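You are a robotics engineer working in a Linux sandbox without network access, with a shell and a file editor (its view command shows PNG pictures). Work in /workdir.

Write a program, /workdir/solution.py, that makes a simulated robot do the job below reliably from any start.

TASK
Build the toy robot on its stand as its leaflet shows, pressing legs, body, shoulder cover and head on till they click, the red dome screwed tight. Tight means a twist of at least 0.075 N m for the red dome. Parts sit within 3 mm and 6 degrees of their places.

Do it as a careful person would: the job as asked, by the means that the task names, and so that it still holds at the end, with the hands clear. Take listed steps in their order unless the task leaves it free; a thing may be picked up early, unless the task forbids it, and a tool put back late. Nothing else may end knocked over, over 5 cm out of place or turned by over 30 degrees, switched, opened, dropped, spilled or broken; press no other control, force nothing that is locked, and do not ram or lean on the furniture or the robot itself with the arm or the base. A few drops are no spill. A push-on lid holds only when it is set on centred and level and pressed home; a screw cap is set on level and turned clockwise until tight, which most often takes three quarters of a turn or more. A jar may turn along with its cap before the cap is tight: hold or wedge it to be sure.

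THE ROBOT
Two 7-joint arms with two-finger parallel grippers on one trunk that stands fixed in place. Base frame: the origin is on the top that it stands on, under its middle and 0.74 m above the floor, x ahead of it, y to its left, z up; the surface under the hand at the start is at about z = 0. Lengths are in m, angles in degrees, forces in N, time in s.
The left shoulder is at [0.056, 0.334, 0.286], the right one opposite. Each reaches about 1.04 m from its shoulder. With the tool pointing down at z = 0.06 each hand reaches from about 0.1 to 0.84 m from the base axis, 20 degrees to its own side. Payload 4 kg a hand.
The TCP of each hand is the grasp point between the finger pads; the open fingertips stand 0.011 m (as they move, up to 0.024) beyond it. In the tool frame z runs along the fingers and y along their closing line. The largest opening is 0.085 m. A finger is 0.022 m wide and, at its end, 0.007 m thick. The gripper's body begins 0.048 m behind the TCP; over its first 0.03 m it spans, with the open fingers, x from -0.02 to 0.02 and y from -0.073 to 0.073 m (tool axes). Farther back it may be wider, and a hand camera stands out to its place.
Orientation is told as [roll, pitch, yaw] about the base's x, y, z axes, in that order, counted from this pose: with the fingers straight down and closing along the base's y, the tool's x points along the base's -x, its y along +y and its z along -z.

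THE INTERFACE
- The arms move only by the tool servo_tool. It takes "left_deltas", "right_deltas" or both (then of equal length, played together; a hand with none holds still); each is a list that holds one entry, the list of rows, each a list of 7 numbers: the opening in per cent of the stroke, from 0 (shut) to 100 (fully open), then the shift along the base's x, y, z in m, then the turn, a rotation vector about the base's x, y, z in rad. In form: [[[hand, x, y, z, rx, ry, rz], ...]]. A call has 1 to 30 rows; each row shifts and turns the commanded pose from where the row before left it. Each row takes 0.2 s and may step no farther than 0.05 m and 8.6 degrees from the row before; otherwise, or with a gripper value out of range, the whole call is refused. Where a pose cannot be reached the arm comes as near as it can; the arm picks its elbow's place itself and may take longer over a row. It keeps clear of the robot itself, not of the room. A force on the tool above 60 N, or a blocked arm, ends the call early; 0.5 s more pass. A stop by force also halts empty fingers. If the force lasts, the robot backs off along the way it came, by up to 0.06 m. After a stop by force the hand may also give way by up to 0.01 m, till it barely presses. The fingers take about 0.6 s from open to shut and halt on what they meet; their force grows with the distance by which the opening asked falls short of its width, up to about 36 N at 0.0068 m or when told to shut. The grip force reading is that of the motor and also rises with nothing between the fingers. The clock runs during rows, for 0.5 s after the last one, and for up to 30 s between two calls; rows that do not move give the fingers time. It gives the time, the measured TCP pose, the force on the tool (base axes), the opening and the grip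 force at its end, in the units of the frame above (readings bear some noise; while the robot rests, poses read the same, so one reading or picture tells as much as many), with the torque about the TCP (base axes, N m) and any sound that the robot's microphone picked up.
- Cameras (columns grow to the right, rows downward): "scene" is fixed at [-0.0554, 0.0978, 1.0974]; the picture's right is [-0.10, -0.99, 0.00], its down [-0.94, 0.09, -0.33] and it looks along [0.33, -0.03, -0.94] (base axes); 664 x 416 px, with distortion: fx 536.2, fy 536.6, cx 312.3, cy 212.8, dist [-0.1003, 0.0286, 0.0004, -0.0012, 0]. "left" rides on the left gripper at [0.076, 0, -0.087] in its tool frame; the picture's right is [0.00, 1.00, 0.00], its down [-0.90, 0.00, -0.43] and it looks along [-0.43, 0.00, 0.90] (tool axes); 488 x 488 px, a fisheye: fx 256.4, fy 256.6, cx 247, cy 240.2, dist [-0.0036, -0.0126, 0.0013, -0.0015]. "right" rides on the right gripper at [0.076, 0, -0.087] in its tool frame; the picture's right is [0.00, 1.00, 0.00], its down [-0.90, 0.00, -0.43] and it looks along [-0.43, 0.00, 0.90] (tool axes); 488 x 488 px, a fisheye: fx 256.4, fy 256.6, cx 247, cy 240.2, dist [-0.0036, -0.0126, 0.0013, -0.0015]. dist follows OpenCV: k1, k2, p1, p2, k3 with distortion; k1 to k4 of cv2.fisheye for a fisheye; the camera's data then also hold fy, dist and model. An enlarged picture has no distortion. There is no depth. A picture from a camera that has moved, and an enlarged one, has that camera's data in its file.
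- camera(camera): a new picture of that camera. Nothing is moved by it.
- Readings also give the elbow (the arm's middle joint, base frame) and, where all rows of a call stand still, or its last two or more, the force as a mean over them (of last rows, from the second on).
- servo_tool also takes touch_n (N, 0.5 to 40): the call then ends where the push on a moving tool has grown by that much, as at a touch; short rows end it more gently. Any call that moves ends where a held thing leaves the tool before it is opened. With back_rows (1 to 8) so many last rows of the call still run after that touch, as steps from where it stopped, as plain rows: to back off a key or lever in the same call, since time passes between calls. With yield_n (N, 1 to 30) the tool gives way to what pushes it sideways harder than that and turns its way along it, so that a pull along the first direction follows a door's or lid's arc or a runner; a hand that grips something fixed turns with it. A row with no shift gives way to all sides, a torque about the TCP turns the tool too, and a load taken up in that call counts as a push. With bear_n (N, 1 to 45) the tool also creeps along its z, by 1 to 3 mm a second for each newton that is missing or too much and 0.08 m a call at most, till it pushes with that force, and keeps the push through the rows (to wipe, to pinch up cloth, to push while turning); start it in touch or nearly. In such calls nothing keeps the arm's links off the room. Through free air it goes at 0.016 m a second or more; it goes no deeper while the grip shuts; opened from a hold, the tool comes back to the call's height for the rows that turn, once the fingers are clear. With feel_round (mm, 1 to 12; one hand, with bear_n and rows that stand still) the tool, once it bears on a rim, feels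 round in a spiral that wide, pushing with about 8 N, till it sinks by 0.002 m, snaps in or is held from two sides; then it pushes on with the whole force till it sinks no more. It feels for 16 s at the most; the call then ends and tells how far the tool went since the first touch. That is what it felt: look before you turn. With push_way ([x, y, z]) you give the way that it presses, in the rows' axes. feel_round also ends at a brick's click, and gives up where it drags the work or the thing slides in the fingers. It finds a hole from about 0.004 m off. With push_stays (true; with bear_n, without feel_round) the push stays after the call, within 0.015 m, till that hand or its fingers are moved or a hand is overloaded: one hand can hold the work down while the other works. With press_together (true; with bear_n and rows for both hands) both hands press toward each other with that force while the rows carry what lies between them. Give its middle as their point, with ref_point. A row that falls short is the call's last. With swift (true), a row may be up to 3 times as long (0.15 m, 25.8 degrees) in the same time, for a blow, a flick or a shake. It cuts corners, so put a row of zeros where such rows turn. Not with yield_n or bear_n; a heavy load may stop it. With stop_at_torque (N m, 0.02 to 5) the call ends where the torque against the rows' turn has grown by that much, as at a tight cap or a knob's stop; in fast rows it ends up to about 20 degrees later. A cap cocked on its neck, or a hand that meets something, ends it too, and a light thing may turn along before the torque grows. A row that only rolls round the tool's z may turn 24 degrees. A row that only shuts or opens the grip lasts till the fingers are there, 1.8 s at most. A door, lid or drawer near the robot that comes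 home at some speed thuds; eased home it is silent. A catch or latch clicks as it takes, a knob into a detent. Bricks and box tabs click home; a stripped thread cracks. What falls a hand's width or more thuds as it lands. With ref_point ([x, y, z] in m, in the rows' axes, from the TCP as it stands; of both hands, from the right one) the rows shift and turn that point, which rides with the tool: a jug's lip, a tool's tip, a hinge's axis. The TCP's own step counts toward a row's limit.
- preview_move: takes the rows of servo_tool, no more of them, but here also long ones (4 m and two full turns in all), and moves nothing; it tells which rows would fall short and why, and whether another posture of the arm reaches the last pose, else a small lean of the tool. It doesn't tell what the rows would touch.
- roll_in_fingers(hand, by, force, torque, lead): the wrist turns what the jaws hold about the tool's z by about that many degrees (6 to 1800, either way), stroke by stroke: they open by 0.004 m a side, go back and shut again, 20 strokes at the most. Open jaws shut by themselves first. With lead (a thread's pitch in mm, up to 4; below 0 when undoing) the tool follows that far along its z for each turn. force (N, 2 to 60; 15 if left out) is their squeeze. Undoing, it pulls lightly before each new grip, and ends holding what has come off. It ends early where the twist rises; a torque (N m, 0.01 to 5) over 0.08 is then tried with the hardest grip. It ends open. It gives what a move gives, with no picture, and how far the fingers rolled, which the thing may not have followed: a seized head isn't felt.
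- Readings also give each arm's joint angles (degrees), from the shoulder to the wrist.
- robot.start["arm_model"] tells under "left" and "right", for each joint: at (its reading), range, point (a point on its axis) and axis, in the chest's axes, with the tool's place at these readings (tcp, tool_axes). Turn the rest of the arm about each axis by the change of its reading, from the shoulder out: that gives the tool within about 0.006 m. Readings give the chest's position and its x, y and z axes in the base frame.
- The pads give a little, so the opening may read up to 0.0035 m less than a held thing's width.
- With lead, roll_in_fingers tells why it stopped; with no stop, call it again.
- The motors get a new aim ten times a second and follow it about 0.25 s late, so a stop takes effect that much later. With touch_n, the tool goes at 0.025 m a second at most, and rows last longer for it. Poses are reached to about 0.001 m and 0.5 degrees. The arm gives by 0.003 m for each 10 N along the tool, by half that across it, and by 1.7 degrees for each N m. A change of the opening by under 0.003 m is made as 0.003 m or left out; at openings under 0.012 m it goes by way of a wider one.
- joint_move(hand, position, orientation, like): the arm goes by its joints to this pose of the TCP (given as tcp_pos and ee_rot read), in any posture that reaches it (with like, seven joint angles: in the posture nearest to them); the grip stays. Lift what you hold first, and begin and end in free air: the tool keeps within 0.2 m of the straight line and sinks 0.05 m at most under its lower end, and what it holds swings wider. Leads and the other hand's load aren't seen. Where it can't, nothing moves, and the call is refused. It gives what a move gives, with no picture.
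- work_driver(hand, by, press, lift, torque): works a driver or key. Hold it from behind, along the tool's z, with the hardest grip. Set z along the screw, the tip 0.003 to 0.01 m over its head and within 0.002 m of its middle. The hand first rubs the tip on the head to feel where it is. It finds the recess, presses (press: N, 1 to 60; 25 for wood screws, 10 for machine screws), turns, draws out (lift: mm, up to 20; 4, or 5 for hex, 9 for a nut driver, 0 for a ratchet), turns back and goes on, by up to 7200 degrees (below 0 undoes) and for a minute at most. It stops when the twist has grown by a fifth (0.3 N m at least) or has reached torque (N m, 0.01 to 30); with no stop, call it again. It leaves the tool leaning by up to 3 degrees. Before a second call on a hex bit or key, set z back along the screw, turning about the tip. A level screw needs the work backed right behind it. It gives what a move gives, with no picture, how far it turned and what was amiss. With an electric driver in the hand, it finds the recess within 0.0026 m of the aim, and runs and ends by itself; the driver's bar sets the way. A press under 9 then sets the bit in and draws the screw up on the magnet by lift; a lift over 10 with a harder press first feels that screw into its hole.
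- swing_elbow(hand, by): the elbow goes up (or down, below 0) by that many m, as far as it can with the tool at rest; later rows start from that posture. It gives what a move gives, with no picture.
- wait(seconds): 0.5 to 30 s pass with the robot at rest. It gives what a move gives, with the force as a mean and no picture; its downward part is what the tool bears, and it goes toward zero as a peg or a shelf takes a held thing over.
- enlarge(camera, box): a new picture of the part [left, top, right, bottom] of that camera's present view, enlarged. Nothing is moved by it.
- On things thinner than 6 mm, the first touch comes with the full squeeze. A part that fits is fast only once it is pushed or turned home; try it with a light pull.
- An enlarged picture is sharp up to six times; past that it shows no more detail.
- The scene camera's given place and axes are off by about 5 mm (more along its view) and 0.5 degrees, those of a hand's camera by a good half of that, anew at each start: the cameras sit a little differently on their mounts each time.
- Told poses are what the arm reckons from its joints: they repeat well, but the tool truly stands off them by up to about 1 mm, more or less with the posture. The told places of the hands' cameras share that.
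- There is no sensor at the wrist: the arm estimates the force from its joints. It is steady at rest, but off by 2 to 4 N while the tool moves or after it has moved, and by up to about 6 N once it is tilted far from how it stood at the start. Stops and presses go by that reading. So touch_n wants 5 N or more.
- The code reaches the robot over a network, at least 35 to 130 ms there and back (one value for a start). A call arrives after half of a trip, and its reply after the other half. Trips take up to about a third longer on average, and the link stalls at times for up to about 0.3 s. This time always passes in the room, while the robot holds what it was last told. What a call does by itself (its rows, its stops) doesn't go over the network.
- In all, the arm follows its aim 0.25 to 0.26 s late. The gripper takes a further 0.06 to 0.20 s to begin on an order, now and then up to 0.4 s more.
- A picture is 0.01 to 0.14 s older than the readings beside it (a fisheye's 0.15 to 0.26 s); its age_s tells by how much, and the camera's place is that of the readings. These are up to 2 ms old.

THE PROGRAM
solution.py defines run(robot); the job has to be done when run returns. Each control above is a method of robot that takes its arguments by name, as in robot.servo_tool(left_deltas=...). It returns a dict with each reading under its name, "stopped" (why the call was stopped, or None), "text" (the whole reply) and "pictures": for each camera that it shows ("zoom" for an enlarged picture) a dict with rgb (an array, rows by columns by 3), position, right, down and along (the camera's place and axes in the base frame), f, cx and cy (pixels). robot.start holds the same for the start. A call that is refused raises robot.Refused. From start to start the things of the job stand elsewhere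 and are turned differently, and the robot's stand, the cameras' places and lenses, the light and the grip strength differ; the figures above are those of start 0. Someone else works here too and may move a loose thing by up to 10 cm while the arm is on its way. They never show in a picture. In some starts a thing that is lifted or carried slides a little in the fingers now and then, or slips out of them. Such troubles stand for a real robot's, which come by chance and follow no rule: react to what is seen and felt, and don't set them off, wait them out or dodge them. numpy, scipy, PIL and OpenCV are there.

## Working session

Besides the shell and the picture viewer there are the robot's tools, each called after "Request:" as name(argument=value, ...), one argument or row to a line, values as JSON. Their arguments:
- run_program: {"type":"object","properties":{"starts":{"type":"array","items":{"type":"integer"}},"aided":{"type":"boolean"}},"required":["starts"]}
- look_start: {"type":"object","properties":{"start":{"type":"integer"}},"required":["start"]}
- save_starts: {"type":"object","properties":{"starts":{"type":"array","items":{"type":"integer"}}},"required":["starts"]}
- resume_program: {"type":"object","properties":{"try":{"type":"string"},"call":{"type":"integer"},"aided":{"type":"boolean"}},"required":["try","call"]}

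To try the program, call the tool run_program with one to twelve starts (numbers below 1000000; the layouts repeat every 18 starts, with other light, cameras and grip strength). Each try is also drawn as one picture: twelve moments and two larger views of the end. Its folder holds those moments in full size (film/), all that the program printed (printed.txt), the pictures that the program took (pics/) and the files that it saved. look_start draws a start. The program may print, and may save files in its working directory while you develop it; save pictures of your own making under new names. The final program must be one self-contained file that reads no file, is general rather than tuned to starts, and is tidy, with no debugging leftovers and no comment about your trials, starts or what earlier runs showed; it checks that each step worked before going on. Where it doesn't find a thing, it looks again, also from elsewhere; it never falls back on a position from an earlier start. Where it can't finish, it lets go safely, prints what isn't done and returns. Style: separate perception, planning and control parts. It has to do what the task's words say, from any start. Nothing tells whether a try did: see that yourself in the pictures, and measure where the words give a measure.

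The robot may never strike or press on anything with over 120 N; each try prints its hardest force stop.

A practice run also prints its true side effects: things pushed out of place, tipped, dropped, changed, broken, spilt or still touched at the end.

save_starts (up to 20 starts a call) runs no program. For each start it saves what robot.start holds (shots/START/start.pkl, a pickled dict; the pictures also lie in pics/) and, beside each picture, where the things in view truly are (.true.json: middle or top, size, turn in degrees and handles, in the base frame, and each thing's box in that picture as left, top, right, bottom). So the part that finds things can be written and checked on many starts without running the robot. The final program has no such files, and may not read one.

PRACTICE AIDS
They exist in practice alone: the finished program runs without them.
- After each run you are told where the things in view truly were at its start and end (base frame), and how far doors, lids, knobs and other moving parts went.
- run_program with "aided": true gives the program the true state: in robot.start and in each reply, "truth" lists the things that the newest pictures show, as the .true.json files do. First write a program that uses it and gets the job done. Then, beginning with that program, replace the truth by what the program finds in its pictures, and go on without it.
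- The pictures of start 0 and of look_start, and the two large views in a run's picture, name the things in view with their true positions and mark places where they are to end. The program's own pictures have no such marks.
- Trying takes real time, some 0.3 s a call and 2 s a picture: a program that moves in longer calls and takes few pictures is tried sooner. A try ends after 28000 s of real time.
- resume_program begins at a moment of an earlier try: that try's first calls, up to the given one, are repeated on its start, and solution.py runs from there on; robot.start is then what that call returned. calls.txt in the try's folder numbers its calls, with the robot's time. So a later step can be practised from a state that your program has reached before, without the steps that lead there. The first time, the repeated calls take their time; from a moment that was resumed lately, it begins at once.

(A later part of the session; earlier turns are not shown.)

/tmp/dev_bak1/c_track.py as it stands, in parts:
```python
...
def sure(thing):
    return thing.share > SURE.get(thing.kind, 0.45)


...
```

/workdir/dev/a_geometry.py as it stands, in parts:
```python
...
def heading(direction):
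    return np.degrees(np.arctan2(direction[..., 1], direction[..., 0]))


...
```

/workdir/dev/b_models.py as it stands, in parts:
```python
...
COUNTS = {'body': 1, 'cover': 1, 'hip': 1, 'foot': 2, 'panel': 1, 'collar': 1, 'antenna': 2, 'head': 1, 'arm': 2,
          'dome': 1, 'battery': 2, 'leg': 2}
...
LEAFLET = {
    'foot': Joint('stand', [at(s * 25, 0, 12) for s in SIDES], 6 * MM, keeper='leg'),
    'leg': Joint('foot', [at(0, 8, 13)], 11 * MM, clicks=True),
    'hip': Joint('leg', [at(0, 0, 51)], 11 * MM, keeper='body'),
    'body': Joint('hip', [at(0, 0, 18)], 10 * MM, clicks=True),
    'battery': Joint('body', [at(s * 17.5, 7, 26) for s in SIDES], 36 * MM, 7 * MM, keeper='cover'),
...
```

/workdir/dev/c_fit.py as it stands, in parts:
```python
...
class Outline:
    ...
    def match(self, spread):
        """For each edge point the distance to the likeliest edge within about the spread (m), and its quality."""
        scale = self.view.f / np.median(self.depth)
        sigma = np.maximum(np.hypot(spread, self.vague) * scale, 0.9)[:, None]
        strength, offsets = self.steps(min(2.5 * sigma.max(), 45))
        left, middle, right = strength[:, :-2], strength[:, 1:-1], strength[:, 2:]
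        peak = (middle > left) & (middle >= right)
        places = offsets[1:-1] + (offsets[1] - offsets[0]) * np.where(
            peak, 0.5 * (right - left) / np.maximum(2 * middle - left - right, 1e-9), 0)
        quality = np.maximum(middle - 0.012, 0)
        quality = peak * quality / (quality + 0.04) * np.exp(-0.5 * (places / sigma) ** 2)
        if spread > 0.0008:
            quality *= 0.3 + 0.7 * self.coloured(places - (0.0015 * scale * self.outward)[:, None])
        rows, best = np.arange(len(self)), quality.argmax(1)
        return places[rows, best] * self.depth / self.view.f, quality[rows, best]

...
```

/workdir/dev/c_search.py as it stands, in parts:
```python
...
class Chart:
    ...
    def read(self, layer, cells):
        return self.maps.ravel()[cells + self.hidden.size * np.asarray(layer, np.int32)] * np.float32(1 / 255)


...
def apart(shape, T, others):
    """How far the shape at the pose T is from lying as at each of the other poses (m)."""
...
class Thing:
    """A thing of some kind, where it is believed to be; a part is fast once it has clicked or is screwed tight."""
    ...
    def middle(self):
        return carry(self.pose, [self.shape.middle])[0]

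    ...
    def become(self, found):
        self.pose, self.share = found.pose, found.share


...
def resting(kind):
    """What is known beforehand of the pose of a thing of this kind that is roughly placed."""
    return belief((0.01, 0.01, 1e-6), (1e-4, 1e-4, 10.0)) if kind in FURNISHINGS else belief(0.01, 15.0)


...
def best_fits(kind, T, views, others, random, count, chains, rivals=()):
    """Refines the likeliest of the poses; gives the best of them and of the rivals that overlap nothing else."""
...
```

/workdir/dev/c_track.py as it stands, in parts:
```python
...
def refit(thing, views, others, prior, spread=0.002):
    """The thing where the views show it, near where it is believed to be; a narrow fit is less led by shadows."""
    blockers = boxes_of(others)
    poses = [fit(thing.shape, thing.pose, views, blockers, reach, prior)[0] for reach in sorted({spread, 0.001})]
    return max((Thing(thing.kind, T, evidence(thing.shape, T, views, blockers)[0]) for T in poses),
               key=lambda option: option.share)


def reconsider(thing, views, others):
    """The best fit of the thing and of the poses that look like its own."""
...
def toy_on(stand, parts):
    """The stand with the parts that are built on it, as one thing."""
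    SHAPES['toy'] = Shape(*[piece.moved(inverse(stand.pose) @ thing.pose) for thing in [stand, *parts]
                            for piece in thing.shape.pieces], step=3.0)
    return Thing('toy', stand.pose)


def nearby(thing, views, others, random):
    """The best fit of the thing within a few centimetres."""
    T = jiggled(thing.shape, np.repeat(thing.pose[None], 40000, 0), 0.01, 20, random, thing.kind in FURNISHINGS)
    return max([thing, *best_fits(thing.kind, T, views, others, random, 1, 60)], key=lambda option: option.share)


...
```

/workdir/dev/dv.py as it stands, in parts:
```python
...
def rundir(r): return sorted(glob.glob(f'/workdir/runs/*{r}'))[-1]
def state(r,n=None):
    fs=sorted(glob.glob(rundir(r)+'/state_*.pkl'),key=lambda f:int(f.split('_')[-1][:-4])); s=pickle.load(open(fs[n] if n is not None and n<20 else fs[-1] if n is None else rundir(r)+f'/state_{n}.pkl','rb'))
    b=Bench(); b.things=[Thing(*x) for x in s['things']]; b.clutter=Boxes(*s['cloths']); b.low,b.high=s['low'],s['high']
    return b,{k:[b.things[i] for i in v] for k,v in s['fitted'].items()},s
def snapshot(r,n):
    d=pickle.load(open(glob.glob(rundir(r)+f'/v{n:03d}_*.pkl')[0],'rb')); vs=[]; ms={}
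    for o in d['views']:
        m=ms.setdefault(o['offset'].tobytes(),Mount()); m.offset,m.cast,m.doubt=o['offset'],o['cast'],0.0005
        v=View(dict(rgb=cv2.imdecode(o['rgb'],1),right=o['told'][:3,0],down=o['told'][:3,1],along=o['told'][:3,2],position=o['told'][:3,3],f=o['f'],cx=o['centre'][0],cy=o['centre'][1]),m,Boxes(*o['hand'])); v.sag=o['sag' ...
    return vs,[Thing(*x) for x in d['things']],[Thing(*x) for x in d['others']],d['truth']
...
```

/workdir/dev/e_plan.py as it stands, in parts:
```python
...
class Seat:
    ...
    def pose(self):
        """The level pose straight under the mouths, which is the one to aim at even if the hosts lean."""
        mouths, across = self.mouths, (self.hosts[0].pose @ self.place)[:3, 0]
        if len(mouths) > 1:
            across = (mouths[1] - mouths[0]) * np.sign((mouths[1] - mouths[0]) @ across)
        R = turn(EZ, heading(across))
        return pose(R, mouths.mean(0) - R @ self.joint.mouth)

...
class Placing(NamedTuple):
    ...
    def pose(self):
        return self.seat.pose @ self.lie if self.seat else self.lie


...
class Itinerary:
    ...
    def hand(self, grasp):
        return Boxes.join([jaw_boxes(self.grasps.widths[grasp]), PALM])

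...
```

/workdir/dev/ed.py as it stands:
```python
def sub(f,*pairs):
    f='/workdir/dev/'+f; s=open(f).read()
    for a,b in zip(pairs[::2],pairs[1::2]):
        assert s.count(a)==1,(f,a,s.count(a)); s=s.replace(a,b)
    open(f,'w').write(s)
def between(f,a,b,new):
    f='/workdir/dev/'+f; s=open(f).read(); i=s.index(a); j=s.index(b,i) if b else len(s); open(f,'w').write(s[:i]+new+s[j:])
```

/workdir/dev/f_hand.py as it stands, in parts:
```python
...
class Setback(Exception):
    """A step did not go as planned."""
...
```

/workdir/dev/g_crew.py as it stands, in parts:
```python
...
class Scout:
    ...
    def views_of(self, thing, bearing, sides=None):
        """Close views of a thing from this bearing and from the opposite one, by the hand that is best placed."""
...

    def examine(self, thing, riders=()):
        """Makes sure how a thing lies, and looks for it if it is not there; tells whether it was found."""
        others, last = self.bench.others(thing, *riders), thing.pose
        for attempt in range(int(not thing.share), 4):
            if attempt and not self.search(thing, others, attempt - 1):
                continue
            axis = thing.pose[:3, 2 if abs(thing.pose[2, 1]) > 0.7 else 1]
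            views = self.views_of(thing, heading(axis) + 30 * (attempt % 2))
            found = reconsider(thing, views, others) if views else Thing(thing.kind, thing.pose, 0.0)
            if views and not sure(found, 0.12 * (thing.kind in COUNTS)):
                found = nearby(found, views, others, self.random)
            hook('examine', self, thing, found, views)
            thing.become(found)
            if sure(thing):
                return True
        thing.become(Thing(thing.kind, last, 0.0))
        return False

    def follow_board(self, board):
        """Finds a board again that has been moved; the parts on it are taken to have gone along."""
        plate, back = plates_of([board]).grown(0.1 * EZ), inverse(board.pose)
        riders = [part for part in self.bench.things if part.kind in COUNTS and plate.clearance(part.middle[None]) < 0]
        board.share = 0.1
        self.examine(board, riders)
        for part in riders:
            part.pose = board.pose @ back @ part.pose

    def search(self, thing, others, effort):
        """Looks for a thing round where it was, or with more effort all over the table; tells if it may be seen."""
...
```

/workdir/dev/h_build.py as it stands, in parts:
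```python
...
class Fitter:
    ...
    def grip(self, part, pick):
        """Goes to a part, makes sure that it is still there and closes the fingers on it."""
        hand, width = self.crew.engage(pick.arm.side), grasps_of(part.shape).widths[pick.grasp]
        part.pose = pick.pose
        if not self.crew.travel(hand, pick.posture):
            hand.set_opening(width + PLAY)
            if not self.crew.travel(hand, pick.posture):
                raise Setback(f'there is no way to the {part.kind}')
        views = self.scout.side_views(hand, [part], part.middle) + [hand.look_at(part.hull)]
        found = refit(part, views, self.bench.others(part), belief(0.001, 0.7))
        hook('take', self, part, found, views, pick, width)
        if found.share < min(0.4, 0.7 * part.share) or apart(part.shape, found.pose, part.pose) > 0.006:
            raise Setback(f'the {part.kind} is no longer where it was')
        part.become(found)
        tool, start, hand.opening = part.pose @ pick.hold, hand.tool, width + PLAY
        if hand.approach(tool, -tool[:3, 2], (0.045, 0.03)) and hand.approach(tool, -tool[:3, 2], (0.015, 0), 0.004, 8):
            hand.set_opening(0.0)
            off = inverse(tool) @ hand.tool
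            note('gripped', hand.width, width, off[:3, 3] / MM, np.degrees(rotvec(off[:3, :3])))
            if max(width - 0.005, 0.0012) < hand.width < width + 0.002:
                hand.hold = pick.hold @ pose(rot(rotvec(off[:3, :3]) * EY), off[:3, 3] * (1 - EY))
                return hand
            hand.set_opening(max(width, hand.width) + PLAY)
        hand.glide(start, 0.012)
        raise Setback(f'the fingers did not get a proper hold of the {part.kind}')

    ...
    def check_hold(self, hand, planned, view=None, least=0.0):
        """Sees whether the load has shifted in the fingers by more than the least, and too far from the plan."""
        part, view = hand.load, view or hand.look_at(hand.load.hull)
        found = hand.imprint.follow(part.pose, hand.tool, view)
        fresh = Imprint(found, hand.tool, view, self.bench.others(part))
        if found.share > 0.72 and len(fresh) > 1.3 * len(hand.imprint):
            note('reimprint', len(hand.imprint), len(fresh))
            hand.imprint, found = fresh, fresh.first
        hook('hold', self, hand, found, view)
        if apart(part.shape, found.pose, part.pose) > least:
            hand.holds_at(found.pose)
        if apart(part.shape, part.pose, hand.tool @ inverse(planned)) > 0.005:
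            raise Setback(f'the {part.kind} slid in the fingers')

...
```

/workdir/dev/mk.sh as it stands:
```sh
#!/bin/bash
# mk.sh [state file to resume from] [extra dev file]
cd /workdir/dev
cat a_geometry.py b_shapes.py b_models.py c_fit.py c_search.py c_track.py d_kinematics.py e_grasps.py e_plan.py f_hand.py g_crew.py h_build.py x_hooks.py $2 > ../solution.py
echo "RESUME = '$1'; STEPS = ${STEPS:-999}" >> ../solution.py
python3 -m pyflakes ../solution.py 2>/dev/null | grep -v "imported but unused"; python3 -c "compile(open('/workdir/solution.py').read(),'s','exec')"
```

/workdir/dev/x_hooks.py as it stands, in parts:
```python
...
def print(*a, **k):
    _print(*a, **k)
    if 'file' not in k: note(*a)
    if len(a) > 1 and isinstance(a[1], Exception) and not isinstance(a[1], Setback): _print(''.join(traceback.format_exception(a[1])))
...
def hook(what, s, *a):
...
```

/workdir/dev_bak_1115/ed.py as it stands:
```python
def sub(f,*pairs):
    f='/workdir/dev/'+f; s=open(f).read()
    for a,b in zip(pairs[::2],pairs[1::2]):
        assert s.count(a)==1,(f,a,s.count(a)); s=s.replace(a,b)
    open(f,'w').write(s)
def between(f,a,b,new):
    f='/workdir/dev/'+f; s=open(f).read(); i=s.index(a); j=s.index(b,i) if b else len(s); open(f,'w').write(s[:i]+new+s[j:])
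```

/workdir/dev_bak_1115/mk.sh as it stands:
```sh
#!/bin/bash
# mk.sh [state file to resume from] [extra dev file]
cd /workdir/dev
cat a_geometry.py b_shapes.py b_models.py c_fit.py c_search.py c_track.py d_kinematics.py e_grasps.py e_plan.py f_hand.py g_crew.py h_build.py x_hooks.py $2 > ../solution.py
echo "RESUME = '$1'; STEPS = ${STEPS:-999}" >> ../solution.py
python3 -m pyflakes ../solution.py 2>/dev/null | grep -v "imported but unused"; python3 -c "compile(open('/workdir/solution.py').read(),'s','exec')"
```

```bash
cd /workdir/dev; cat > e1.py <<'EOF'
exec(open('ed.py').read())
between('g_crew.py','    def examine(self, thing, riders=()):','    def follow_board','''    def examine(self, thing, riders=()):
        """Makes sure how a thing lies, and looks for it if it is not there; tells whether it was found."""
        others, last = self.bench.others(thing, *riders), thing.pose
        for attempt in range(int(not thing.share), 4):
            if not attempt or self.search(thing, others, attempt - 1):
                self.inspect(thing, others, 30 * (attempt % 2))
                if sure(thing):
                    return True
        thing.become(Thing(thing.kind, last, 0.0))
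        return False

    def inspect(self, thing, others, turned):
        """Fits a thing to close views, and to new ones if it turns out to lie off their middle."""
        for _ in range(3):
            aim, axis = thing.middle, thing.pose[:3, 2 if abs(thing.pose[2, 1]) > 0.7 else 1]
            views = self.views_of(thing, heading(axis) + turned)
            found = reconsider(thing, views, others) if views else Thing(thing.kind, thing.pose, 0.0)
            if views and not sure(found, 0.12 if thing.kind in COUNTS else 0.2):
                found = nearby(found, views, others, self.random)
            hook('examine', self, thing, found, views)
            thing.become(found)
            if not sure(thing, -0.1) or np.linalg.norm(thing.middle - aim) < 0.012:
                break

''')
sub('c_track.py','''    return max([thing, *best_fits(thing.kind, T, views, others, random, 1, 60)], key=lambda option: option.share)
''','''    fits = [reconsider(found, views, others) for found in best_fits(thing.kind, T, views, others, random, 1, 60)]
    return max([thing, *fits], key=lambda option: option.share)
''')
sub('c_fit.py','''        scale = self.view.f / np.median(self.depth)
''','''        if not len(self):
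            return np.zeros((2, 0))
        scale = self.view.f / np.median(self.depth)
''')
sub('h_build.py','''        if found.share > 0.72 and len(fresh) > 1.3 * len(hand.imprint):''','''        if (found.share > 0.72 or len(hand.imprint) < 8) and len(fresh) > 1.3 * len(hand.imprint):''',
'''        part.become(found)
        tool, start, hand.opening''','''        if found.share < 0.55 and reconsider(found, views, self.bench.others(part)).share > found.share + 0.1:
            raise Setback(f'the {part.kind} lies another way round')
        part.become(found)
        tool, start, hand.opening''')
EOF
python3 e1.py; cat devfit.py | head -12
cat > t_231.py <<'EOF'
exec(open('/workdir/dev/dv.py').read().split("if __na"+"me__")[0])
import time,re
rnd=np.random.default_rng(0)
def toysnap(run,call,n):
    fs=sorted(int(f.split('_')[-1][:-4]) for f in glob.glob(rundir(run)+'/state_*.pkl')); c=max(x for x in fs if x<call)
    b,fit_,s=state(run,c); toy_on(fit_['stand'][0],[p for k in LEAFLET for p in fit_[k]])
    vs,ts,os_,truth=snapshot(run,n); mine=[fit_['stand'][0]]+[p for k in LEAFLET for p in fit_[k]]
    os_=[o for o in b.things if o not in mine]
    st=[x for x in truth if 'stand' in x['name']]
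    t=ts[0]; t=refit(t,vs,os_,resting('toy')); t0=time.time()
    r=nearby(t,vs,os_,rnd)
    print(run,n,round(t.share,2),'->',round(r.share,2),np.round((r.pose-t.pose)[:2,3]*1000,1), np.round((np.array(st[0]['centre'][:2])-r.pose[:2,3])*1000,1) if st else '',round(time.time()-t0,1),flush=True)
for a in [('045_start231',147,3),('045_start231',402,34),('045_start231',657,65)]*2+[('045_start230',1636,184),('045_start229',1654,192),('041_start204',1005,111),('042_start214',2202,257),('045_start233',1234,138)]: toysnap(*a)
EOF
python3 t_231.py
```

```text
import sys,pickle,time,json
sys.path.insert(0,'/workdir/dev')
for f in ('a_geometry','b_shapes','b_models','c_fit','c_search','c_track','d_kinematics','e_grasps','e_plan'): exec(compile(open(f'/workdir/dev/{f}.py').read(),f'/workdir/dev/{f}.py','exec'))
from show import *
np.set_printoptions(precision=2,suppress=True,linewidth=170)
NONE=Boxes.spanning()
def mkview(d,mounts): return View(d,mounts[d['side']],Boxes.join([finger_boxes(d['width']),Boxes(PALM.frames[:2],PALM.halves[:2])]).grown(0.001).at(d['tool']))
def draw(view,items,blockers=NONE,scale=1):
    im=gam(view.rgb); im=cv2.resize(im,None,fx=scale,fy=scale,interpolation=cv2.INTER_CUBIC)
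    for shape,T in items:
        o=Outline(shape,T,view,blockers)
        if not len(o): continue
045_start231 3 0.36 -> 0.61 [-15.6  -4.9] [-0.7  0.4] 0.5
045_start231 34 0.36 -> 0.63 [-15.9  -5.1] [-1.1  0.7] 0.6
045_start231 65 0.36 -> 0.63 [-16.2  -5.2] [-0.9  0.8] 0.6
045_start231 3 0.36 -> 0.61 [-15.6  -4.9] [-0.7  0.4] 0.5
045_start231 34 0.36 -> 0.63 [-15.9  -5.1] [-1.1  0.7] 0.6
045_start231 65 0.36 -> 0.63 [-16.2  -5.2] [-0.9  0.8] 0.6
045_start230 184 0.35 -> 0.35 [-0. -0.] [0.1 2.1] 8.3
045_start229 192 0.4 -> 0.4 [0. 0.] [-2.4  0.4] 7.8
041_start204 111 0.39 -> 0.39 [0. 0.] [-1.3 -0.6] 3.7
042_start214 257 0.39 -> 0.39 [-0.  0.] [1.2 0.3] 8.3
045_start233 138 0.43 -> 0.43 [0. 0.] [-1.  -0.1] 4.5
```

```bash
cd /workdir/dev; cat > t_take.py <<'EOF'
exec(open('/workdir/dev/dv.py').read().split("if __na"+"me__")[0])
import re
n=0
for d in sorted(glob.glob('/workdir/runs/04[0-5]*/log.txt')):
    run=d.split('/')[-2]
    for l in open(d):
        m=re.search(r'\] take (\w+) (\d+) .*share (\S+)',l)
        if m and 0.28<float(m[3])<0.55:
            try: vs,ts,os_,truth=snapshot(run,int(m[2]))
            except Exception as e: continue
            n+=1; r=reconsider(ts[0],vs,os_)
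            if r.share>float(m[3])+0.05: print(run,m[1],m[2],m[3],round(r.share,2),'apart',round(float(apart(r.shape,r.pose,ts[0].pose))*1000,1),flush=True)
print(n)
EOF
python3 t_take.py
```

```text
044_start223 antenna 169 0.41 0.62 apart 5.2
045_start228 antenna 196 0.30 0.58 apart 8.1
045_start233 dome 181 0.50 0.56 apart 33.0
045_start234 body 60 0.41 0.71 apart 122.8
11
```

```bash
cd /workdir/dev; cat > e1.py <<'EOF'
exec(open('ed.py').read())
sub('h_build.py','''        if found.share < 0.55 and reconsider(found, views, self.bench.others(part)).share > found.share + 0.1:
            raise Setback(f'the {part.kind} lies another way round')
''','',
'''        hook('take', self, part, found, views, pick, width)
''','''        hook('take', self, part, found, views, pick, width)
        rival = reconsider(found, views, self.bench.others(part)) if found.share < 0.55 else found
        if sure(rival) and rival.share > found.share + 0.1:
            part.become(rival)
            raise Setback(f'the {part.kind} lies another way than it seemed')
''')
EOF
python3 e1.py; ./mk.sh; sed -n 14,42p h_build.py
```

```text
    def __init__(self, crew, scout):
        self.crew, self.scout, self.bench = crew, scout, crew.bench

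    def grip(self, part, pick):
        """Goes to a part, makes sure that it is still there and closes the fingers on it."""
        hand, width = self.crew.engage(pick.arm.side), grasps_of(part.shape).widths[pick.grasp]
        part.pose = pick.pose
        if not self.crew.travel(hand, pick.posture):
            hand.set_opening(width + PLAY)
            if not self.crew.travel(hand, pick.posture):
                raise Setback(f'there is no way to the {part.kind}')
        views = self.scout.side_views(hand, [part], part.middle) + [hand.look_at(part.hull)]
        found = refit(part, views, self.bench.others(part), belief(0.001, 0.7))
        hook('take', self, part, found, views, pick, width)
        rival = reconsider(found, views, self.bench.others(part)) if found.share < 0.55 else found
        if sure(rival) and rival.share > found.share + 0.1:
            part.become(rival)
            raise Setback(f'the {part.kind} lies another way than it seemed')
        if found.share < min(0.4, 0.7 * part.share) or apart(part.shape, found.pose, part.pose) > 0.006:
            raise Setback(f'the {part.kind} is no longer where it was')
        part.become(found)
        tool, start, hand.opening = part.pose @ pick.hold, hand.tool, width + PLAY
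        if hand.approach(tool, -tool[:3, 2], (0.045, 0.03)) and hand.approach(tool, -tool[:3, 2], (0.015, 0), 0.004, 8):
            hand.set_opening(0.0)
            off = inverse(tool) @ hand.tool
            note('gripped', hand.width, width, off[:3, 3] / MM, np.degrees(rotvec(off[:3, :3])))
            if max(width - 0.005, 0.0012) < hand.width < width + 0.002:
                hand.hold = pick.hold @ pose(rot(rotvec(off[:3, :3]) * EY), off[:3, 3] * (1 - EY))
                return hand
```

Request:
run_program(
  starts=[237,238,239,240,241,242,243,244,245],
  aided=true,
)

```text
start 237: the program ran to its end; ended at 2862 s after 1709 calls; force stops 0; side effects: none; picture: runs/046_start237/film.png
truly, at the start (base frame, m): robot stand middle [0.231, 0.546, 0.009], turned -19.0 degrees; robot foot middle [0.246, 0.667, 0.021], turned 4.0 degrees; robot foot middle [0.195, 0.811, 0.018], turned -66.0 degrees; robot hip block middle [0.406, 0.668, 0.023], turned 75.0 degrees; green battery middle [0.464, 0.838, 0.025], turned -10.0 degrees; green battery middle [0.187, 0.741, 0.025], turned -101.0 degrees; robot chest panel middle [0.166, 0.887, 0.009], turned 28.0 degrees; robot arm middle [0.343, 0.258, 0.02], turned 99.0 degrees; robot arm middle [0.435, 0.434, 0.017], turned -126.0 degrees; robot collar middle [0.465, 0.178, 0.005], turned -98.0 degrees; robot antenna middle [0.41, 0.375, 0.037], turned -90.0 degrees; robot antenna middle [0.375, 0.305, 0.037], turned -90.0 degrees; robot leg middle [0.301, 0.797, 0.02], turned 23.0 degrees; robot leg middle [0.368, 0.753, 0.02], turned 53.0 degrees; robot body middle [0.459, 0.932, 0.033], turned 41.0 degrees; robot shoulder cover middle [0.246, 0.413, 0.03], turned -136.0 degrees
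truly, at the end (base frame, m): robot stand middle [0.231, 0.546, 0.009], turned -19.0 degrees; robot foot middle [0.207, 0.554, 0.024], turned -19.0 degrees; robot foot middle [0.255, 0.538, 0.024], turned -19.0 degrees; robot hip block middle [0.233, 0.554, 0.09], turned -18.0 degrees; green battery middle [0.219, 0.567, 0.145], turned -67.0 degrees; green battery middle [0.252, 0.556, 0.145], turned 70.0 degrees; robot chest panel middle [0.223, 0.521, 0.129], turned -17.0 degrees; robot arm middle [0.285, 0.539, 0.117], turned -17.0 degrees; robot arm middle [0.182, 0.571, 0.117], turned 163.0 degrees; robot collar middle [0.234, 0.555, 0.181], turned -39.0 degrees; robot antenna middle [0.253, 0.548, 0.24], turned 177.0 degrees; robot antenna middle [0.212, 0.562, 0.24], turned 117.0 degrees; robot leg middle [0.209, 0.562, 0.056], turned 161.0 degrees; robot leg middle [0.257, 0.546, 0.056], turned -19.0 degrees; robot body middle [0.232, 0.552, 0.129], turned -17.0 degrees; robot shoulder cover middle [0.233, 0.554, 0.177], turned -18.0 degrees
END cpu 238 foot(-0,-0,0 t0 y0) foot(0,0,0 t0 y0) leg(-1,-0,0 t0 y0) leg(-0,0,0 t0 y0) hip(-1,0,-0 t0 y1) body(-1,1,0 t0 y2) battery(-1,1,-0 t0) battery(-1,1,-0 t0) panel(1,0,0 t2 y2) cover(-1,0,-0 t0 y1) arm(-2,3,0 t3 y2) arm(1,-0,0 t3 y2) collar(-0,1,-0 t0) antenna(-2,1,-0 t1) antenna(-1,1,-0 t1)

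start 238: the program ran to its end; ended at 3775 s after 2443 calls; force stops 0; side effects: none; picture: runs/046_start238/film.png
truly, at the start (base frame, m): robot stand middle [0.253, 0.053, 0.009], turned -107.0 degrees; robot foot middle [0.265, 0.192, 0.021], turned -135.0 degrees; robot foot middle [0.19, 0.258, 0.017], turned 44.0 degrees; robot hip block middle [0.417, 0.152, 0.021], turned -143.0 degrees; green battery middle [0.457, 0.307, 0.025], turned -47.0 degrees; green battery middle [0.31, 0.262, 0.034], turned -1.0 degrees; robot chest panel middle [0.168, 0.458, 0.009], turned 112.0 degrees; robot arm middle [0.204, -0.191, 0.017], turned -46.0 degrees; robot arm middle [0.44, -0.3, 0.017], turned -75.0 degrees; robot collar middle [0.435, -0.207, 0.014], turned 146.0 degrees; robot antenna middle [0.41, -0.125, 0.037], turned -90.0 degrees; robot antenna middle [0.375, -0.195, 0.037], turned -90.0 degrees; robot leg middle [0.407, 0.221, 0.02], turned 117.0 degrees; robot leg middle [0.288, 0.316, 0.02], turned -169.0 degrees; robot body middle [0.371, 0.318, 0.037], turned -9.0 degrees; robot shoulder cover middle [0.153, -0.109, 0.021], turned -66.0 degrees
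truly, at the end (base frame, m): robot stand middle [0.253, 0.053, 0.009], turned -107.0 degrees; robot foot middle [0.246, 0.03, 0.024], turned -107.0 degrees; robot foot middle [0.26, 0.078, 0.024], turned -107.0 degrees; robot hip block middle [0.261, 0.051, 0.09], turned -107.0 degrees; green battery middle [0.263, 0.032, 0.145], turned -21.0 degrees; green battery middle [0.273, 0.066, 0.145], turned 84.0 degrees; robot chest panel middle [0.228, 0.061, 0.129], turned -107.0 degrees; robot arm middle [0.276, 0.103, 0.117], turned 73.0 degrees; robot arm middle [0.245, -0.001, 0.117], turned -107.0 degrees; robot collar middle [0.26, 0.051, 0.181], turned 29.0 degrees; robot antenna middle [0.41, -0.125, 0.037], turned -90.0 degrees; robot antenna middle [0.375, -0.195, 0.037], turned -90.0 degrees; robot leg middle [0.268, 0.076, 0.056], turned -17.0 degrees; robot leg middle [0.254, 0.028, 0.056], turned -107.0 degrees; robot body middle [0.258, 0.052, 0.129], turned -107.0 degrees; robot shoulder cover middle [0.261, 0.051, 0.177], turned -107.0 degrees
Setback: the arm slipped out of the fingers
Setback: the arm slid in the fingers
Setback: the head slid in the fingers
Setback: the head does not go in
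Setback: the head is stuck
Setback: no collar was found that can be gripped
Setback: no collar was found that can be gripped
Setback: no collar was found that can be gripped
Setback: no collar was found that can be gripped
Given up: the collar could not be fitted
Not done: collar, head, dome, antenna
END cpu 327 foot(-1,0,0 t0 y0) foot(-1,-1,0 t0 y0) leg(-1,-0,0 t0 y0) leg(-1,0,0 t0 y0) hip(-0,0,-0 t0 y0) body(-1,0,0 t0 y0) battery(-0,1,-0 t0) battery(-1,0,-0 t0) panel(-0,0,0 t2 y0) cover(-0,0,-0 t0 y0) arm(1,-1,0 t3 y0) arm(-1,0,0 t3 y0) collar(-0,-1,-0 t0) antenna(103,194,-203 t0) antenna(180,181,-203 t0)

start 239: the program ran to its end; ended at 3061 s after 1826 calls; force stops 0; side effects: none; picture: runs/046_start239/film.png
truly, at the start (base frame, m): robot stand middle [0.221, 0.546, 0.009], turned 50.0 degrees; robot foot middle [0.142, 0.704, 0.012], turned -9.0 degrees; robot foot middle [0.216, 0.769, 0.021], turned 141.0 degrees; robot hip block middle [0.41, 0.657, 0.022], turned -120.0 degrees; green battery middle [0.275, 0.793, 0.034], turned 154.0 degrees; green battery middle [0.356, 0.694, 0.034], turned 100.0 degrees; robot chest panel middle [0.185, 0.847, 0.009], turned 6.0 degrees; robot arm middle [0.413, 0.197, 0.02], turned -59.0 degrees; robot arm middle [0.4, 0.482, 0.016], turned -20.0 degrees; robot collar middle [0.384, 0.444, 0.011], turned 166.0 degrees; robot antenna middle [0.41, 0.375, 0.037], turned -90.0 degrees; robot antenna middle [0.375, 0.305, 0.037], turned -90.0 degrees; robot leg middle [0.32, 0.667, 0.02], turned -107.0 degrees; robot leg middle [0.406, 0.948, 0.014], turned 48.0 degrees; robot body middle [0.445, 0.847, 0.033], turned 153.0 degrees; robot shoulder cover middle [0.296, 0.396, 0.03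], turned -2.0 degrees
truly, at the end (base frame, m): robot stand middle [0.221, 0.546, 0.009], turned 50.0 degrees; robot foot middle [0.204, 0.527, 0.024], turned 50.0 degrees; robot foot middle [0.237, 0.565, 0.024], turned 50.0 degrees; robot hip block middle [0.215, 0.551, 0.09], turned -130.0 degrees; green battery middle [0.221, 0.569, 0.145], turned 107.0 degrees; green battery middle [0.198, 0.543, 0.145], turned 105.0 degrees; robot chest panel middle [0.242, 0.529, 0.129], turned 50.0 degrees; robot arm middle [0.181, 0.509, 0.117], turned -130.0 degrees; robot arm middle [0.249, 0.593, 0.117], turned 51.0 degrees; robot collar middle [0.215, 0.551, 0.181], turned 90.0 degrees; robot antenna middle [0.228, 0.567, 0.24], turned 58.0 degrees; robot antenna middle [0.201, 0.534, 0.24], turned -97.0 degrees; robot leg middle [0.231, 0.57, 0.056], turned 50.0 degrees; robot leg middle [0.198, 0.532, 0.056], turned 140.0 degrees; robot body middle [0.217, 0.549, 0.129], turned 50.0 degrees; robot shoulder cover middle [0.215, 0.551, 0.177], turned 50.0 degrees
Setback: the arm slipped out of the fingers
Setback: the head slipped out of the fingers
Setback: the head slid in the fingers
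Setback: the dome slipped out of the fingers
END cpu 267 foot(-0,1,0 t0 y0) foot(-0,-0,0 t0 y0) leg(-0,-0,0 t0 y0) leg(-1,1,0 t0 y0) hip(-0,-0,-0 t0 y0) body(-0,-0,0 t0 y0) battery(0,-0,-0 t0) battery(0,1,-0 t0) panel(0,-1,0 t2 y0) cover(-0,-0,-0 t0 y0) arm(1,-1,0 t3 y0) arm(-1,1,0 t3 y1) collar(-0,-0,-0 t0) antenna(-1,0,-0 t0) antenna(-0,-0,-0 t0)

start 240: the program ran to its end; ended at 2988 s after 1896 calls; force stops 0; side effects: none; picture: runs/046_start240/film.png
truly, at the start (base frame, m): robot stand middle [0.213, 0.104, 0.009], turned 158.0 degrees; robot foot middle [0.151, 0.232, 0.021], turned 32.0 degrees; robot foot middle [0.187, 0.304, 0.021], turned -89.0 degrees; robot hip block middle [0.348, 0.31, 0.023], turned -17.0 degrees; green battery middle [0.254, 0.368, 0.034], turned -40.0 degrees; green battery middle [0.252, 0.236, 0.034], turned 145.0 degrees; robot chest panel middle [0.21, 0.457, 0.019], turned 82.0 degrees; robot arm middle [0.26, -0.262, 0.018], turned -127.0 degrees; robot arm middle [0.373, -0.145, 0.018], turned -48.0 degrees; robot collar middle [0.148, -0.125, 0.01], turned 166.0 degrees; robot antenna middle [0.36, -0.075, 0.037], turned -90.0 degrees; robot antenna middle [0.325, -0.145, 0.037], turned -90.0 degrees; robot leg middle [0.34, 0.238, 0.02], turned 139.0 degrees; robot leg middle [0.213, 0.349, 0.02], turned -51.0 degrees; robot body middle [0.356, 0.421, 0.037], turned -32.0 degrees; robot shoulder cover middle [0.178, -0.041, 0.03], turned -67.0 degrees
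truly, at the end (base frame, m): robot stand middle [0.213, 0.104, 0.009], turned 158.0 degrees; robot foot middle [0.237, 0.094, 0.024], turned 158.0 degrees; robot foot middle [0.19, 0.114, 0.024], turned 158.0 degrees; robot hip block middle [0.21, 0.097, 0.09], turned -22.0 degrees; green battery middle [0.191, 0.097, 0.145], turned -130.0 degrees; green battery middle [0.224, 0.083, 0.145], turned -116.0 degrees; robot chest panel middle [0.222, 0.129, 0.129], turned 158.0 degrees; robot arm middle [0.159, 0.116, 0.117], turned 159.0 degrees; robot arm middle [0.26, 0.077, 0.117], turned -20.0 degrees; robot collar middle [0.21, 0.096, 0.181], turned -173.0 degrees; robot antenna middle [0.189, 0.104, 0.24], turned 160.0 degrees; robot antenna middle [0.228, 0.089, 0.241], turned 155.0 degrees; robot leg middle [0.187, 0.106, 0.056], turned -21.0 degrees; robot leg middle [0.234, 0.087, 0.056], turned -21.0 degrees; robot body middle [0.211, 0.099, 0.129], turned 158.0 degrees; robot shoulder cover middle [0.21, 0.097, 0.177], turned 158.0 degrees
Setback: the panel slipped out of the fingers
Setback: the cover slid in the fingers
END cpu 262 foot(-1,0,0 t0 y0) foot(0,-1,0 t0 y0) leg(-0,-0,0 t0 y1) leg(-1,-0,0 t0 y1) hip(0,-0,0 t0 y0) body(-0,0,0 t0 y0) battery(0,-0,0 t0) battery(-1,0,0 t0) panel(1,-0,0 t2 y0) cover(0,-0,0 t0 y0) arm(-1,1,0 t2 y1) arm(2,-1,0 t2 y2) collar(-0,1,0 t0) antenna(1,1,0 t1) antenna(2,0,1 t1)

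start 241: the program ran to its end; ended at 3055 s after 1898 calls; force stops 0; side effects: none; picture: runs/046_start241/film.png
truly, at the start (base frame, m): robot stand middle [0.235, 0.5, 0.009], turned -90.0 degrees; robot foot middle [0.2, 0.645, 0.021], turned -90.0 degrees; robot foot middle [0.2, 0.705, 0.021], turned -90.0 degrees; robot hip block middle [0.365, 0.651, 0.023], turned -6.0 degrees; green battery middle [0.203, 0.769, 0.034], turned -162.0 degrees; green battery middle [0.32, 0.781, 0.034], turned -23.0 degrees; robot chest panel middle [0.126, 0.774, 0.009], turned -40.0 degrees; robot arm middle [0.308, 0.309, 0.023], turned -6.0 degrees; robot arm middle [0.374, 0.251, 0.02], turned -167.0 degrees; robot collar middle [0.331, 0.391, 0.012], turned 13.0 degrees; robot antenna middle [0.36, 0.325, 0.037], turned -90.0 degrees; robot antenna middle [0.325, 0.255, 0.037], turned -90.0 degrees; robot leg middle [0.293, 0.6, 0.021], turned 71.0 degrees; robot leg middle [0.361, 0.727, 0.02], turned -36.0 degrees; robot body middle [0.359, 0.878, 0.035], turned -21.0 degrees; robot shoulder cover middle [0.184, 0.364, 0.03], turned 29.0 degrees
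truly, at the end (base frame, m): robot stand middle [0.235, 0.5, 0.009], turned -90.0 degrees; robot foot middle [0.235, 0.526, 0.024], turned -90.0 degrees; robot foot middle [0.234, 0.475, 0.024], turned -90.0 degrees; robot hip block middle [0.242, 0.5, 0.09], turned -90.0 degrees; green battery middle [0.249, 0.483, 0.145], turned 139.0 degrees; green battery middle [0.249, 0.518, 0.145], turned 18.0 degrees; robot chest panel middle [0.207, 0.5, 0.129], turned -91.0 degrees; robot arm middle [0.242, 0.446, 0.117], turned -90.0 degrees; robot arm middle [0.242, 0.554, 0.117], turned 89.0 degrees; robot collar middle [0.242, 0.5, 0.181], turned 122.0 degrees; robot antenna middle [0.242, 0.478, 0.24], turned 17.0 degrees; robot antenna middle [0.242, 0.521, 0.24], turned 58.0 degrees; robot leg middle [0.242, 0.475, 0.056], turned 179.0 degrees; robot leg middle [0.243, 0.526, 0.056], turned 90.0 degrees; robot body middle [0.239, 0.5, 0.129], turned -91.0 degrees; robot shoulder cover middle [0.242, 0.5, 0.177], turned -91.0 degrees
Setback: the body cannot be put anywhere
Setback: the body cannot be put anywhere
Setback: the body cannot be put anywhere
Setback: the body cannot be put anywhere
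Setback: the body cannot be put anywhere
Setback: the body cannot be put anywhere
Setback: the body cannot be put anywhere
Setback: the body cannot be put anywhere
Setback: the cover cannot be put anywhere
Setback: the antenna lies another way than it seemed
Setback: the antenna lies another way than it seemed
END cpu 291 foot(-1,0,0 t0 y0) foot(-0,-1,0 t0 y0) leg(-0,-1,0 t0 y-1) leg(-1,0,0 t0 y0) hip(-0,-1,-0 t0 y0) body(-0,-1,0 t0 y-1) battery(-1,-1,-0 t0) battery(-1,-1,-0 t0) panel(-0,-2,0 t2 y-1) cover(-0,-1,-0 t0 y-1) arm(-1,-1,0 t3 y0) arm(1,-1,0 t3 y-1) collar(-0,-1,-0 t0) antenna(0,-1,-0 t1) antenna(1,-1,-0 t1)

start 242: the program ran to its end; ended at 2800 s after 1666 calls; force stops 0; side effects: none; picture: runs/046_start242/film.png
truly, at the start (base frame, m): robot stand middle [0.287, 0.49, 0.009], turned 11.0 degrees; robot foot middle [0.065, 0.651, 0.012], turned -44.0 degrees; robot foot middle [0.163, 0.711, 0.021], turned -46.0 degrees; robot hip block middle [0.396, 0.648, 0.022], turned 45.0 degrees; green battery middle [0.402, 0.812, 0.025], turned -29.0 degrees; green battery middle [0.36, 0.72, 0.034], turned -161.0 degrees; robot chest panel middle [0.119, 0.841, 0.009], turned -84.0 degrees; robot arm middle [0.321, 0.185, 0.02], turned 148.0 degrees; robot arm middle [0.264, 0.222, 0.02], turned -82.0 degrees; robot collar middle [0.389, 0.258, 0.014], turned -137.0 degrees; robot antenna middle [0.36, 0.326, 0.037], turned -89.0 degrees; robot antenna middle [0.327, 0.255, 0.037], turned -89.0 degrees; robot leg middle [0.31, 0.602, 0.014], turned -90.0 degrees; robot leg middle [0.264, 0.735, 0.02], turned 40.0 degrees; robot body middle [0.331, 0.846, 0.037], turned 120.0 degrees; robot shoulder cover middle [0.139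, 0.501, 0.021], turned -110.0 degrees
truly, at the end (base frame, m): robot stand middle [0.287, 0.49, 0.009], turned 11.0 degrees; robot foot middle [0.263, 0.484, 0.024], turned 11.0 degrees; robot foot middle [0.311, 0.494, 0.024], turned 11.0 degrees; robot hip block middle [0.286, 0.497, 0.09], turned -168.0 degrees; green battery middle [0.268, 0.5, 0.145], turned -177.0 degrees; green battery middle [0.302, 0.507, 0.145], turned 38.0 degrees; robot chest panel middle [0.293, 0.463, 0.129], turned 12.0 degrees; robot arm middle [0.233, 0.485, 0.117], turned -168.0 degrees; robot arm middle [0.339, 0.509, 0.117], turned 15.0 degrees; robot collar middle [0.286, 0.497, 0.181], turned 131.0 degrees; robot antenna middle [0.264, 0.493, 0.24], turned 2.0 degrees; robot antenna middle [0.307, 0.501, 0.24], turned -47.0 degrees; robot leg middle [0.261, 0.492, 0.056], turned 11.0 degrees; robot leg middle [0.31, 0.502, 0.056], turned 101.0 degrees; robot body middle [0.286, 0.494, 0.129], turned 12.0 degrees; robot shoulder cover middle [0.286, 0.497, 0.177], turned 12.0 degrees
Setback: the antenna lies another way than it seemed
Setback: the antenna lies another way than it seemed
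END cpu 269 foot(0,-1,-0 t0 y0) foot(-1,-1,-0 t0 y0) leg(-0,-1,-0 t0 y0) leg(-0,-1,-0 t0 y0) hip(0,-1,-0 t0 y1) body(-0,-1,-0 t0 y1) battery(1,-2,-0 t0) battery(0,-1,-0 t0) panel(1,-1,-0 t2 y1) cover(0,-1,-0 t0 y1) arm(1,-3,-0 t3 y1) arm(-1,1,-0 t1 y4) collar(0,-1,-0 t0) antenna(-0,-1,-0 t0) antenna(0,-1,-0 t0)

start 243: the program ran to its end; ended at 2629 s after 1603 calls; force stops 0; side effects: none; picture: runs/046_start243/film.png
truly, at the start (base frame, m): robot stand middle [0.271, 0.066, 0.009], turned -84.0 degrees; robot foot middle [0.187, 0.196, 0.017], turned -97.0 degrees; robot foot middle [0.25, 0.255, 0.021], turned -90.0 degrees; robot hip block middle [0.455, 0.192, 0.021], turned 146.0 degrees; green battery middle [0.194, 0.246, 0.025], turned 18.0 degrees; green battery middle [0.385, 0.149, 0.025], turned 179.0 degrees; robot chest panel middle [0.222, 0.328, 0.018], turned -168.0 degrees; robot arm middle [0.364, -0.27, 0.02], turned 169.0 degrees; robot arm middle [0.298, -0.271, 0.02], turned 146.0 degrees; robot collar middle [0.201, -0.234, 0.011], turned -178.0 degrees; robot antenna middle [0.41, -0.125, 0.037], turned -90.0 degrees; robot antenna middle [0.375, -0.195, 0.037], turned -90.0 degrees; robot leg middle [0.433, 0.343, 0.02], turned 26.0 degrees; robot leg middle [0.457, 0.279, 0.011], turned -113.0 degrees; robot body middle [0.367, 0.435, 0.034], turned -27.0 degrees; robot shoulder cover middle [0.236, -0.102, 0.03], turned -8.0 degrees
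truly, at the end (base frame, m): robot stand middle [0.271, 0.066, 0.009], turned -84.0 degrees; robot foot middle [0.273, 0.041, 0.024], turned -84.0 degrees; robot foot middle [0.269, 0.091, 0.024], turned -85.0 degrees; robot hip block middle [0.279, 0.067, 0.09], turned -84.0 degrees; green battery middle [0.288, 0.051, 0.145], turned 173.0 degrees; green battery middle [0.285, 0.086, 0.145], turned 92.0 degrees; robot chest panel middle [0.245, 0.062, 0.129], turned -84.0 degrees; robot arm middle [0.273, 0.121, 0.117], turned 99.0 degrees; robot arm middle [0.286, 0.013, 0.117], turned -82.0 degrees; robot collar middle [0.279, 0.068, 0.181], turned -8.0 degrees; robot antenna middle [0.281, 0.045, 0.24], turned 18.0 degrees; robot antenna middle [0.277, 0.088, 0.24], turned 55.0 degrees; robot leg middle [0.277, 0.092, 0.056], turned 5.0 degrees; robot leg middle [0.281, 0.042, 0.056], turned 6.0 degrees; robot body middle [0.276, 0.067, 0.129], turned -84.0 degrees; robot shoulder cover middle [0.279, 0.067, 0.177], turned -84.0 degrees
Setback: the antenna lies another way than it seemed
Setback: the antenna lies another way than it seemed
END cpu 230 foot(0,-1,0 t0 y0) foot(-0,1,0 t0 y-1) leg(-0,1,0 t0 y-1) leg(-0,-1,0 t0 y0) hip(-0,0,-0 t0 y0) body(-0,0,0 t0 y0) battery(-1,0,-0 t0) battery(-1,1,-0 t0) panel(1,0,0 t2 y0) cover(-0,0,-0 t0 y0) arm(1,-0,0 t1 y3) arm(-1,1,0 t1 y2) collar(-1,0,-0 t0) antenna(0,-0,-0 t1) antenna(0,0,-0 t1)

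start 244: the program ran to its end; ended at 3065 s after 1977 calls; force stops 0; side effects: none; picture: runs/046_start244/film.png
truly, at the start (base frame, m): robot stand middle [0.292, 0.04, 0.009], turned -96.0 degrees; robot foot middle [0.201, 0.149, 0.017], turned 79.0 degrees; robot foot middle [0.214, 0.26, 0.021], turned 118.0 degrees; robot hip block middle [0.363, 0.237, 0.023], turned -101.0 degrees; green battery middle [0.319, 0.316, 0.034], turned 67.0 degrees; green battery middle [0.469, 0.389, 0.007], turned 86.0 degrees; robot chest panel middle [0.172, 0.364, 0.009], turned 128.0 degrees; robot arm middle [0.295, -0.194, 0.02], turned 43.0 degrees; robot arm middle [0.382, -0.321, 0.018], turned 25.0 degrees; robot collar middle [0.449, -0.216, 0.012], turned -20.0 degrees; robot antenna middle [0.414, -0.126, 0.037], turned -90.0 degrees; robot antenna middle [0.379, -0.197, 0.037], turned -90.0 degrees; robot leg middle [0.31, 0.215, 0.02], turned -5.0 degrees; robot leg middle [0.448, 0.233, 0.011], turned 18.0 degrees; robot body middle [0.393, 0.345, 0.044], turned -93.0 degrees; robot shoulder cover middle [0.165, -0.085, 0.021], turned 129.0 degrees
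truly, at the end (base frame, m): robot stand middle [0.292, 0.04, 0.009], turned -96.0 degrees; robot foot middle [0.295, 0.065, 0.024], turned -96.0 degrees; robot foot middle [0.29, 0.015, 0.024], turned -96.0 degrees; robot hip block middle [0.301, 0.039, 0.09], turned 84.0 degrees; green battery middle [0.31, 0.056, 0.145], turned -9.0 degrees; green battery middle [0.307, 0.022, 0.145], turned 104.0 degrees; robot chest panel middle [0.267, 0.042, 0.129], turned -96.0 degrees; robot arm middle [0.296, -0.014, 0.117], turned -96.0 degrees; robot arm middle [0.307, 0.093, 0.117], turned 84.0 degrees; robot collar middle [0.301, 0.04, 0.181], turned 134.0 degrees; robot antenna middle [0.303, 0.06, 0.24], turned 27.0 degrees; robot antenna middle [0.299, 0.017, 0.24], turned -134.0 degrees; robot leg middle [0.303, 0.064, 0.056], turned -95.0 degrees; robot leg middle [0.298, 0.014, 0.056], turned -95.0 degrees; robot body middle [0.298, 0.04, 0.129], turned -96.0 degrees; robot shoulder cover middle [0.301, 0.039, 0.177], turned -96.0 degrees
Setback: the panel is stuck
END cpu 270 foot(-0,0,0 t0 y0) foot(0,1,0 t0 y0) leg(-0,0,0 t0 y1) leg(0,1,0 t0 y1) hip(0,1,-0 t0 y0) body(-1,1,0 t0 y0) battery(-0,1,-0 t0) battery(-1,2,-0 t0) panel(1,1,0 t2 y0) cover(0,1,-0 t0 y0) arm(-2,2,0 t3 y0) arm(1,1,0 t3 y0) collar(-1,1,-0 t0) antenna(1,1,-0 t0) antenna(0,1,-0 t0)

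start 245: the program ran to its end; ended at 3022 s after 1856 calls; force stops 0; side effects: none; picture: runs/046_start245/film.png
truly, at the start (base frame, m): robot stand middle [0.329, 0.543, 0.009], turned 12.0 degrees; robot foot middle [0.259, 0.655, 0.019], turned -126.0 degrees; robot foot middle [0.189, 0.759, 0.017], turned 73.0 degrees; robot hip block middle [0.458, 0.677, 0.02], turned 176.0 degrees; green battery middle [0.302, 0.758, 0.034], turned -94.0 degrees; green battery middle [0.477, 0.796, 0.007], turned -90.0 degrees; robot chest panel middle [0.161, 0.88, 0.009], turned 116.0 degrees; robot arm middle [0.342, 0.175, 0.017], turned -9.0 degrees; robot arm middle [0.387, 0.461, 0.011], turned -88.0 degrees; robot collar middle [0.214, 0.307, 0.014], turned 67.0 degrees; robot antenna middle [0.41, 0.375, 0.037], turned -90.0 degrees; robot antenna middle [0.375, 0.305, 0.037], turned -90.0 degrees; robot leg middle [0.345, 0.643, 0.011], turned -84.0 degrees; robot leg middle [0.267, 0.816, 0.02], turned 20.0 degrees; robot body middle [0.429, 0.934, 0.033], turned 40.0 degrees; robot shoulder cover middle [0.25, 0.385, 0.03], turned -90.0 degrees
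truly, at the end (base frame, m): robot stand middle [0.329, 0.543, 0.009], turned 12.0 degrees; robot foot middle [0.353, 0.548, 0.024], turned 12.0 degrees; robot foot middle [0.304, 0.539, 0.024], turned 12.0 degrees; robot hip block middle [0.327, 0.551, 0.09], turned 11.0 degrees; green battery middle [0.309, 0.555, 0.145], turned 31.0 degrees; green battery middle [0.343, 0.561, 0.145], turned 97.0 degrees; robot chest panel middle [0.334, 0.517, 0.129], turned 11.0 degrees; robot arm middle [0.274, 0.54, 0.117], turned -169.0 degrees; robot arm middle [0.381, 0.561, 0.117], turned 12.0 degrees; robot collar middle [0.328, 0.551, 0.181], turned 15.0 degrees; robot antenna middle [0.349, 0.555, 0.24], turned -157.0 degrees; robot antenna middle [0.307, 0.547, 0.24], turned 127.0 degrees; robot leg middle [0.352, 0.556, 0.056], turned -169.0 degrees; robot leg middle [0.302, 0.547, 0.056], turned 102.0 degrees; robot body middle [0.328, 0.548, 0.129], turned 11.0 degrees; robot shoulder cover middle [0.327, 0.551, 0.177], turned 11.0 degrees
Setback: the arm cannot be put anywhere
Setback: the arm cannot be put anywhere
Setback: the arm cannot be put anywhere
Setback: the arm cannot be put anywhere
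END cpu 258 foot(-0,-0,0 t0 y0) foot(-0,1,0 t0 y0) leg(0,-0,0 t0 y-1) leg(-1,2,0 t0 y0) hip(-0,0,0 t0 y-1) body(0,0,0 t0 y-1) battery(0,1,0 t0) battery(-0,-0,0 t0) panel(-1,0,0 t2 y-1) cover(-0,0,0 t0 y-1) arm(1,1,0 t3 y-1) arm(-1,-1,0 t2 y0) collar(1,0,0 t0) antenna(0,-0,0 t0) antenna(1,0,0 t0)
```

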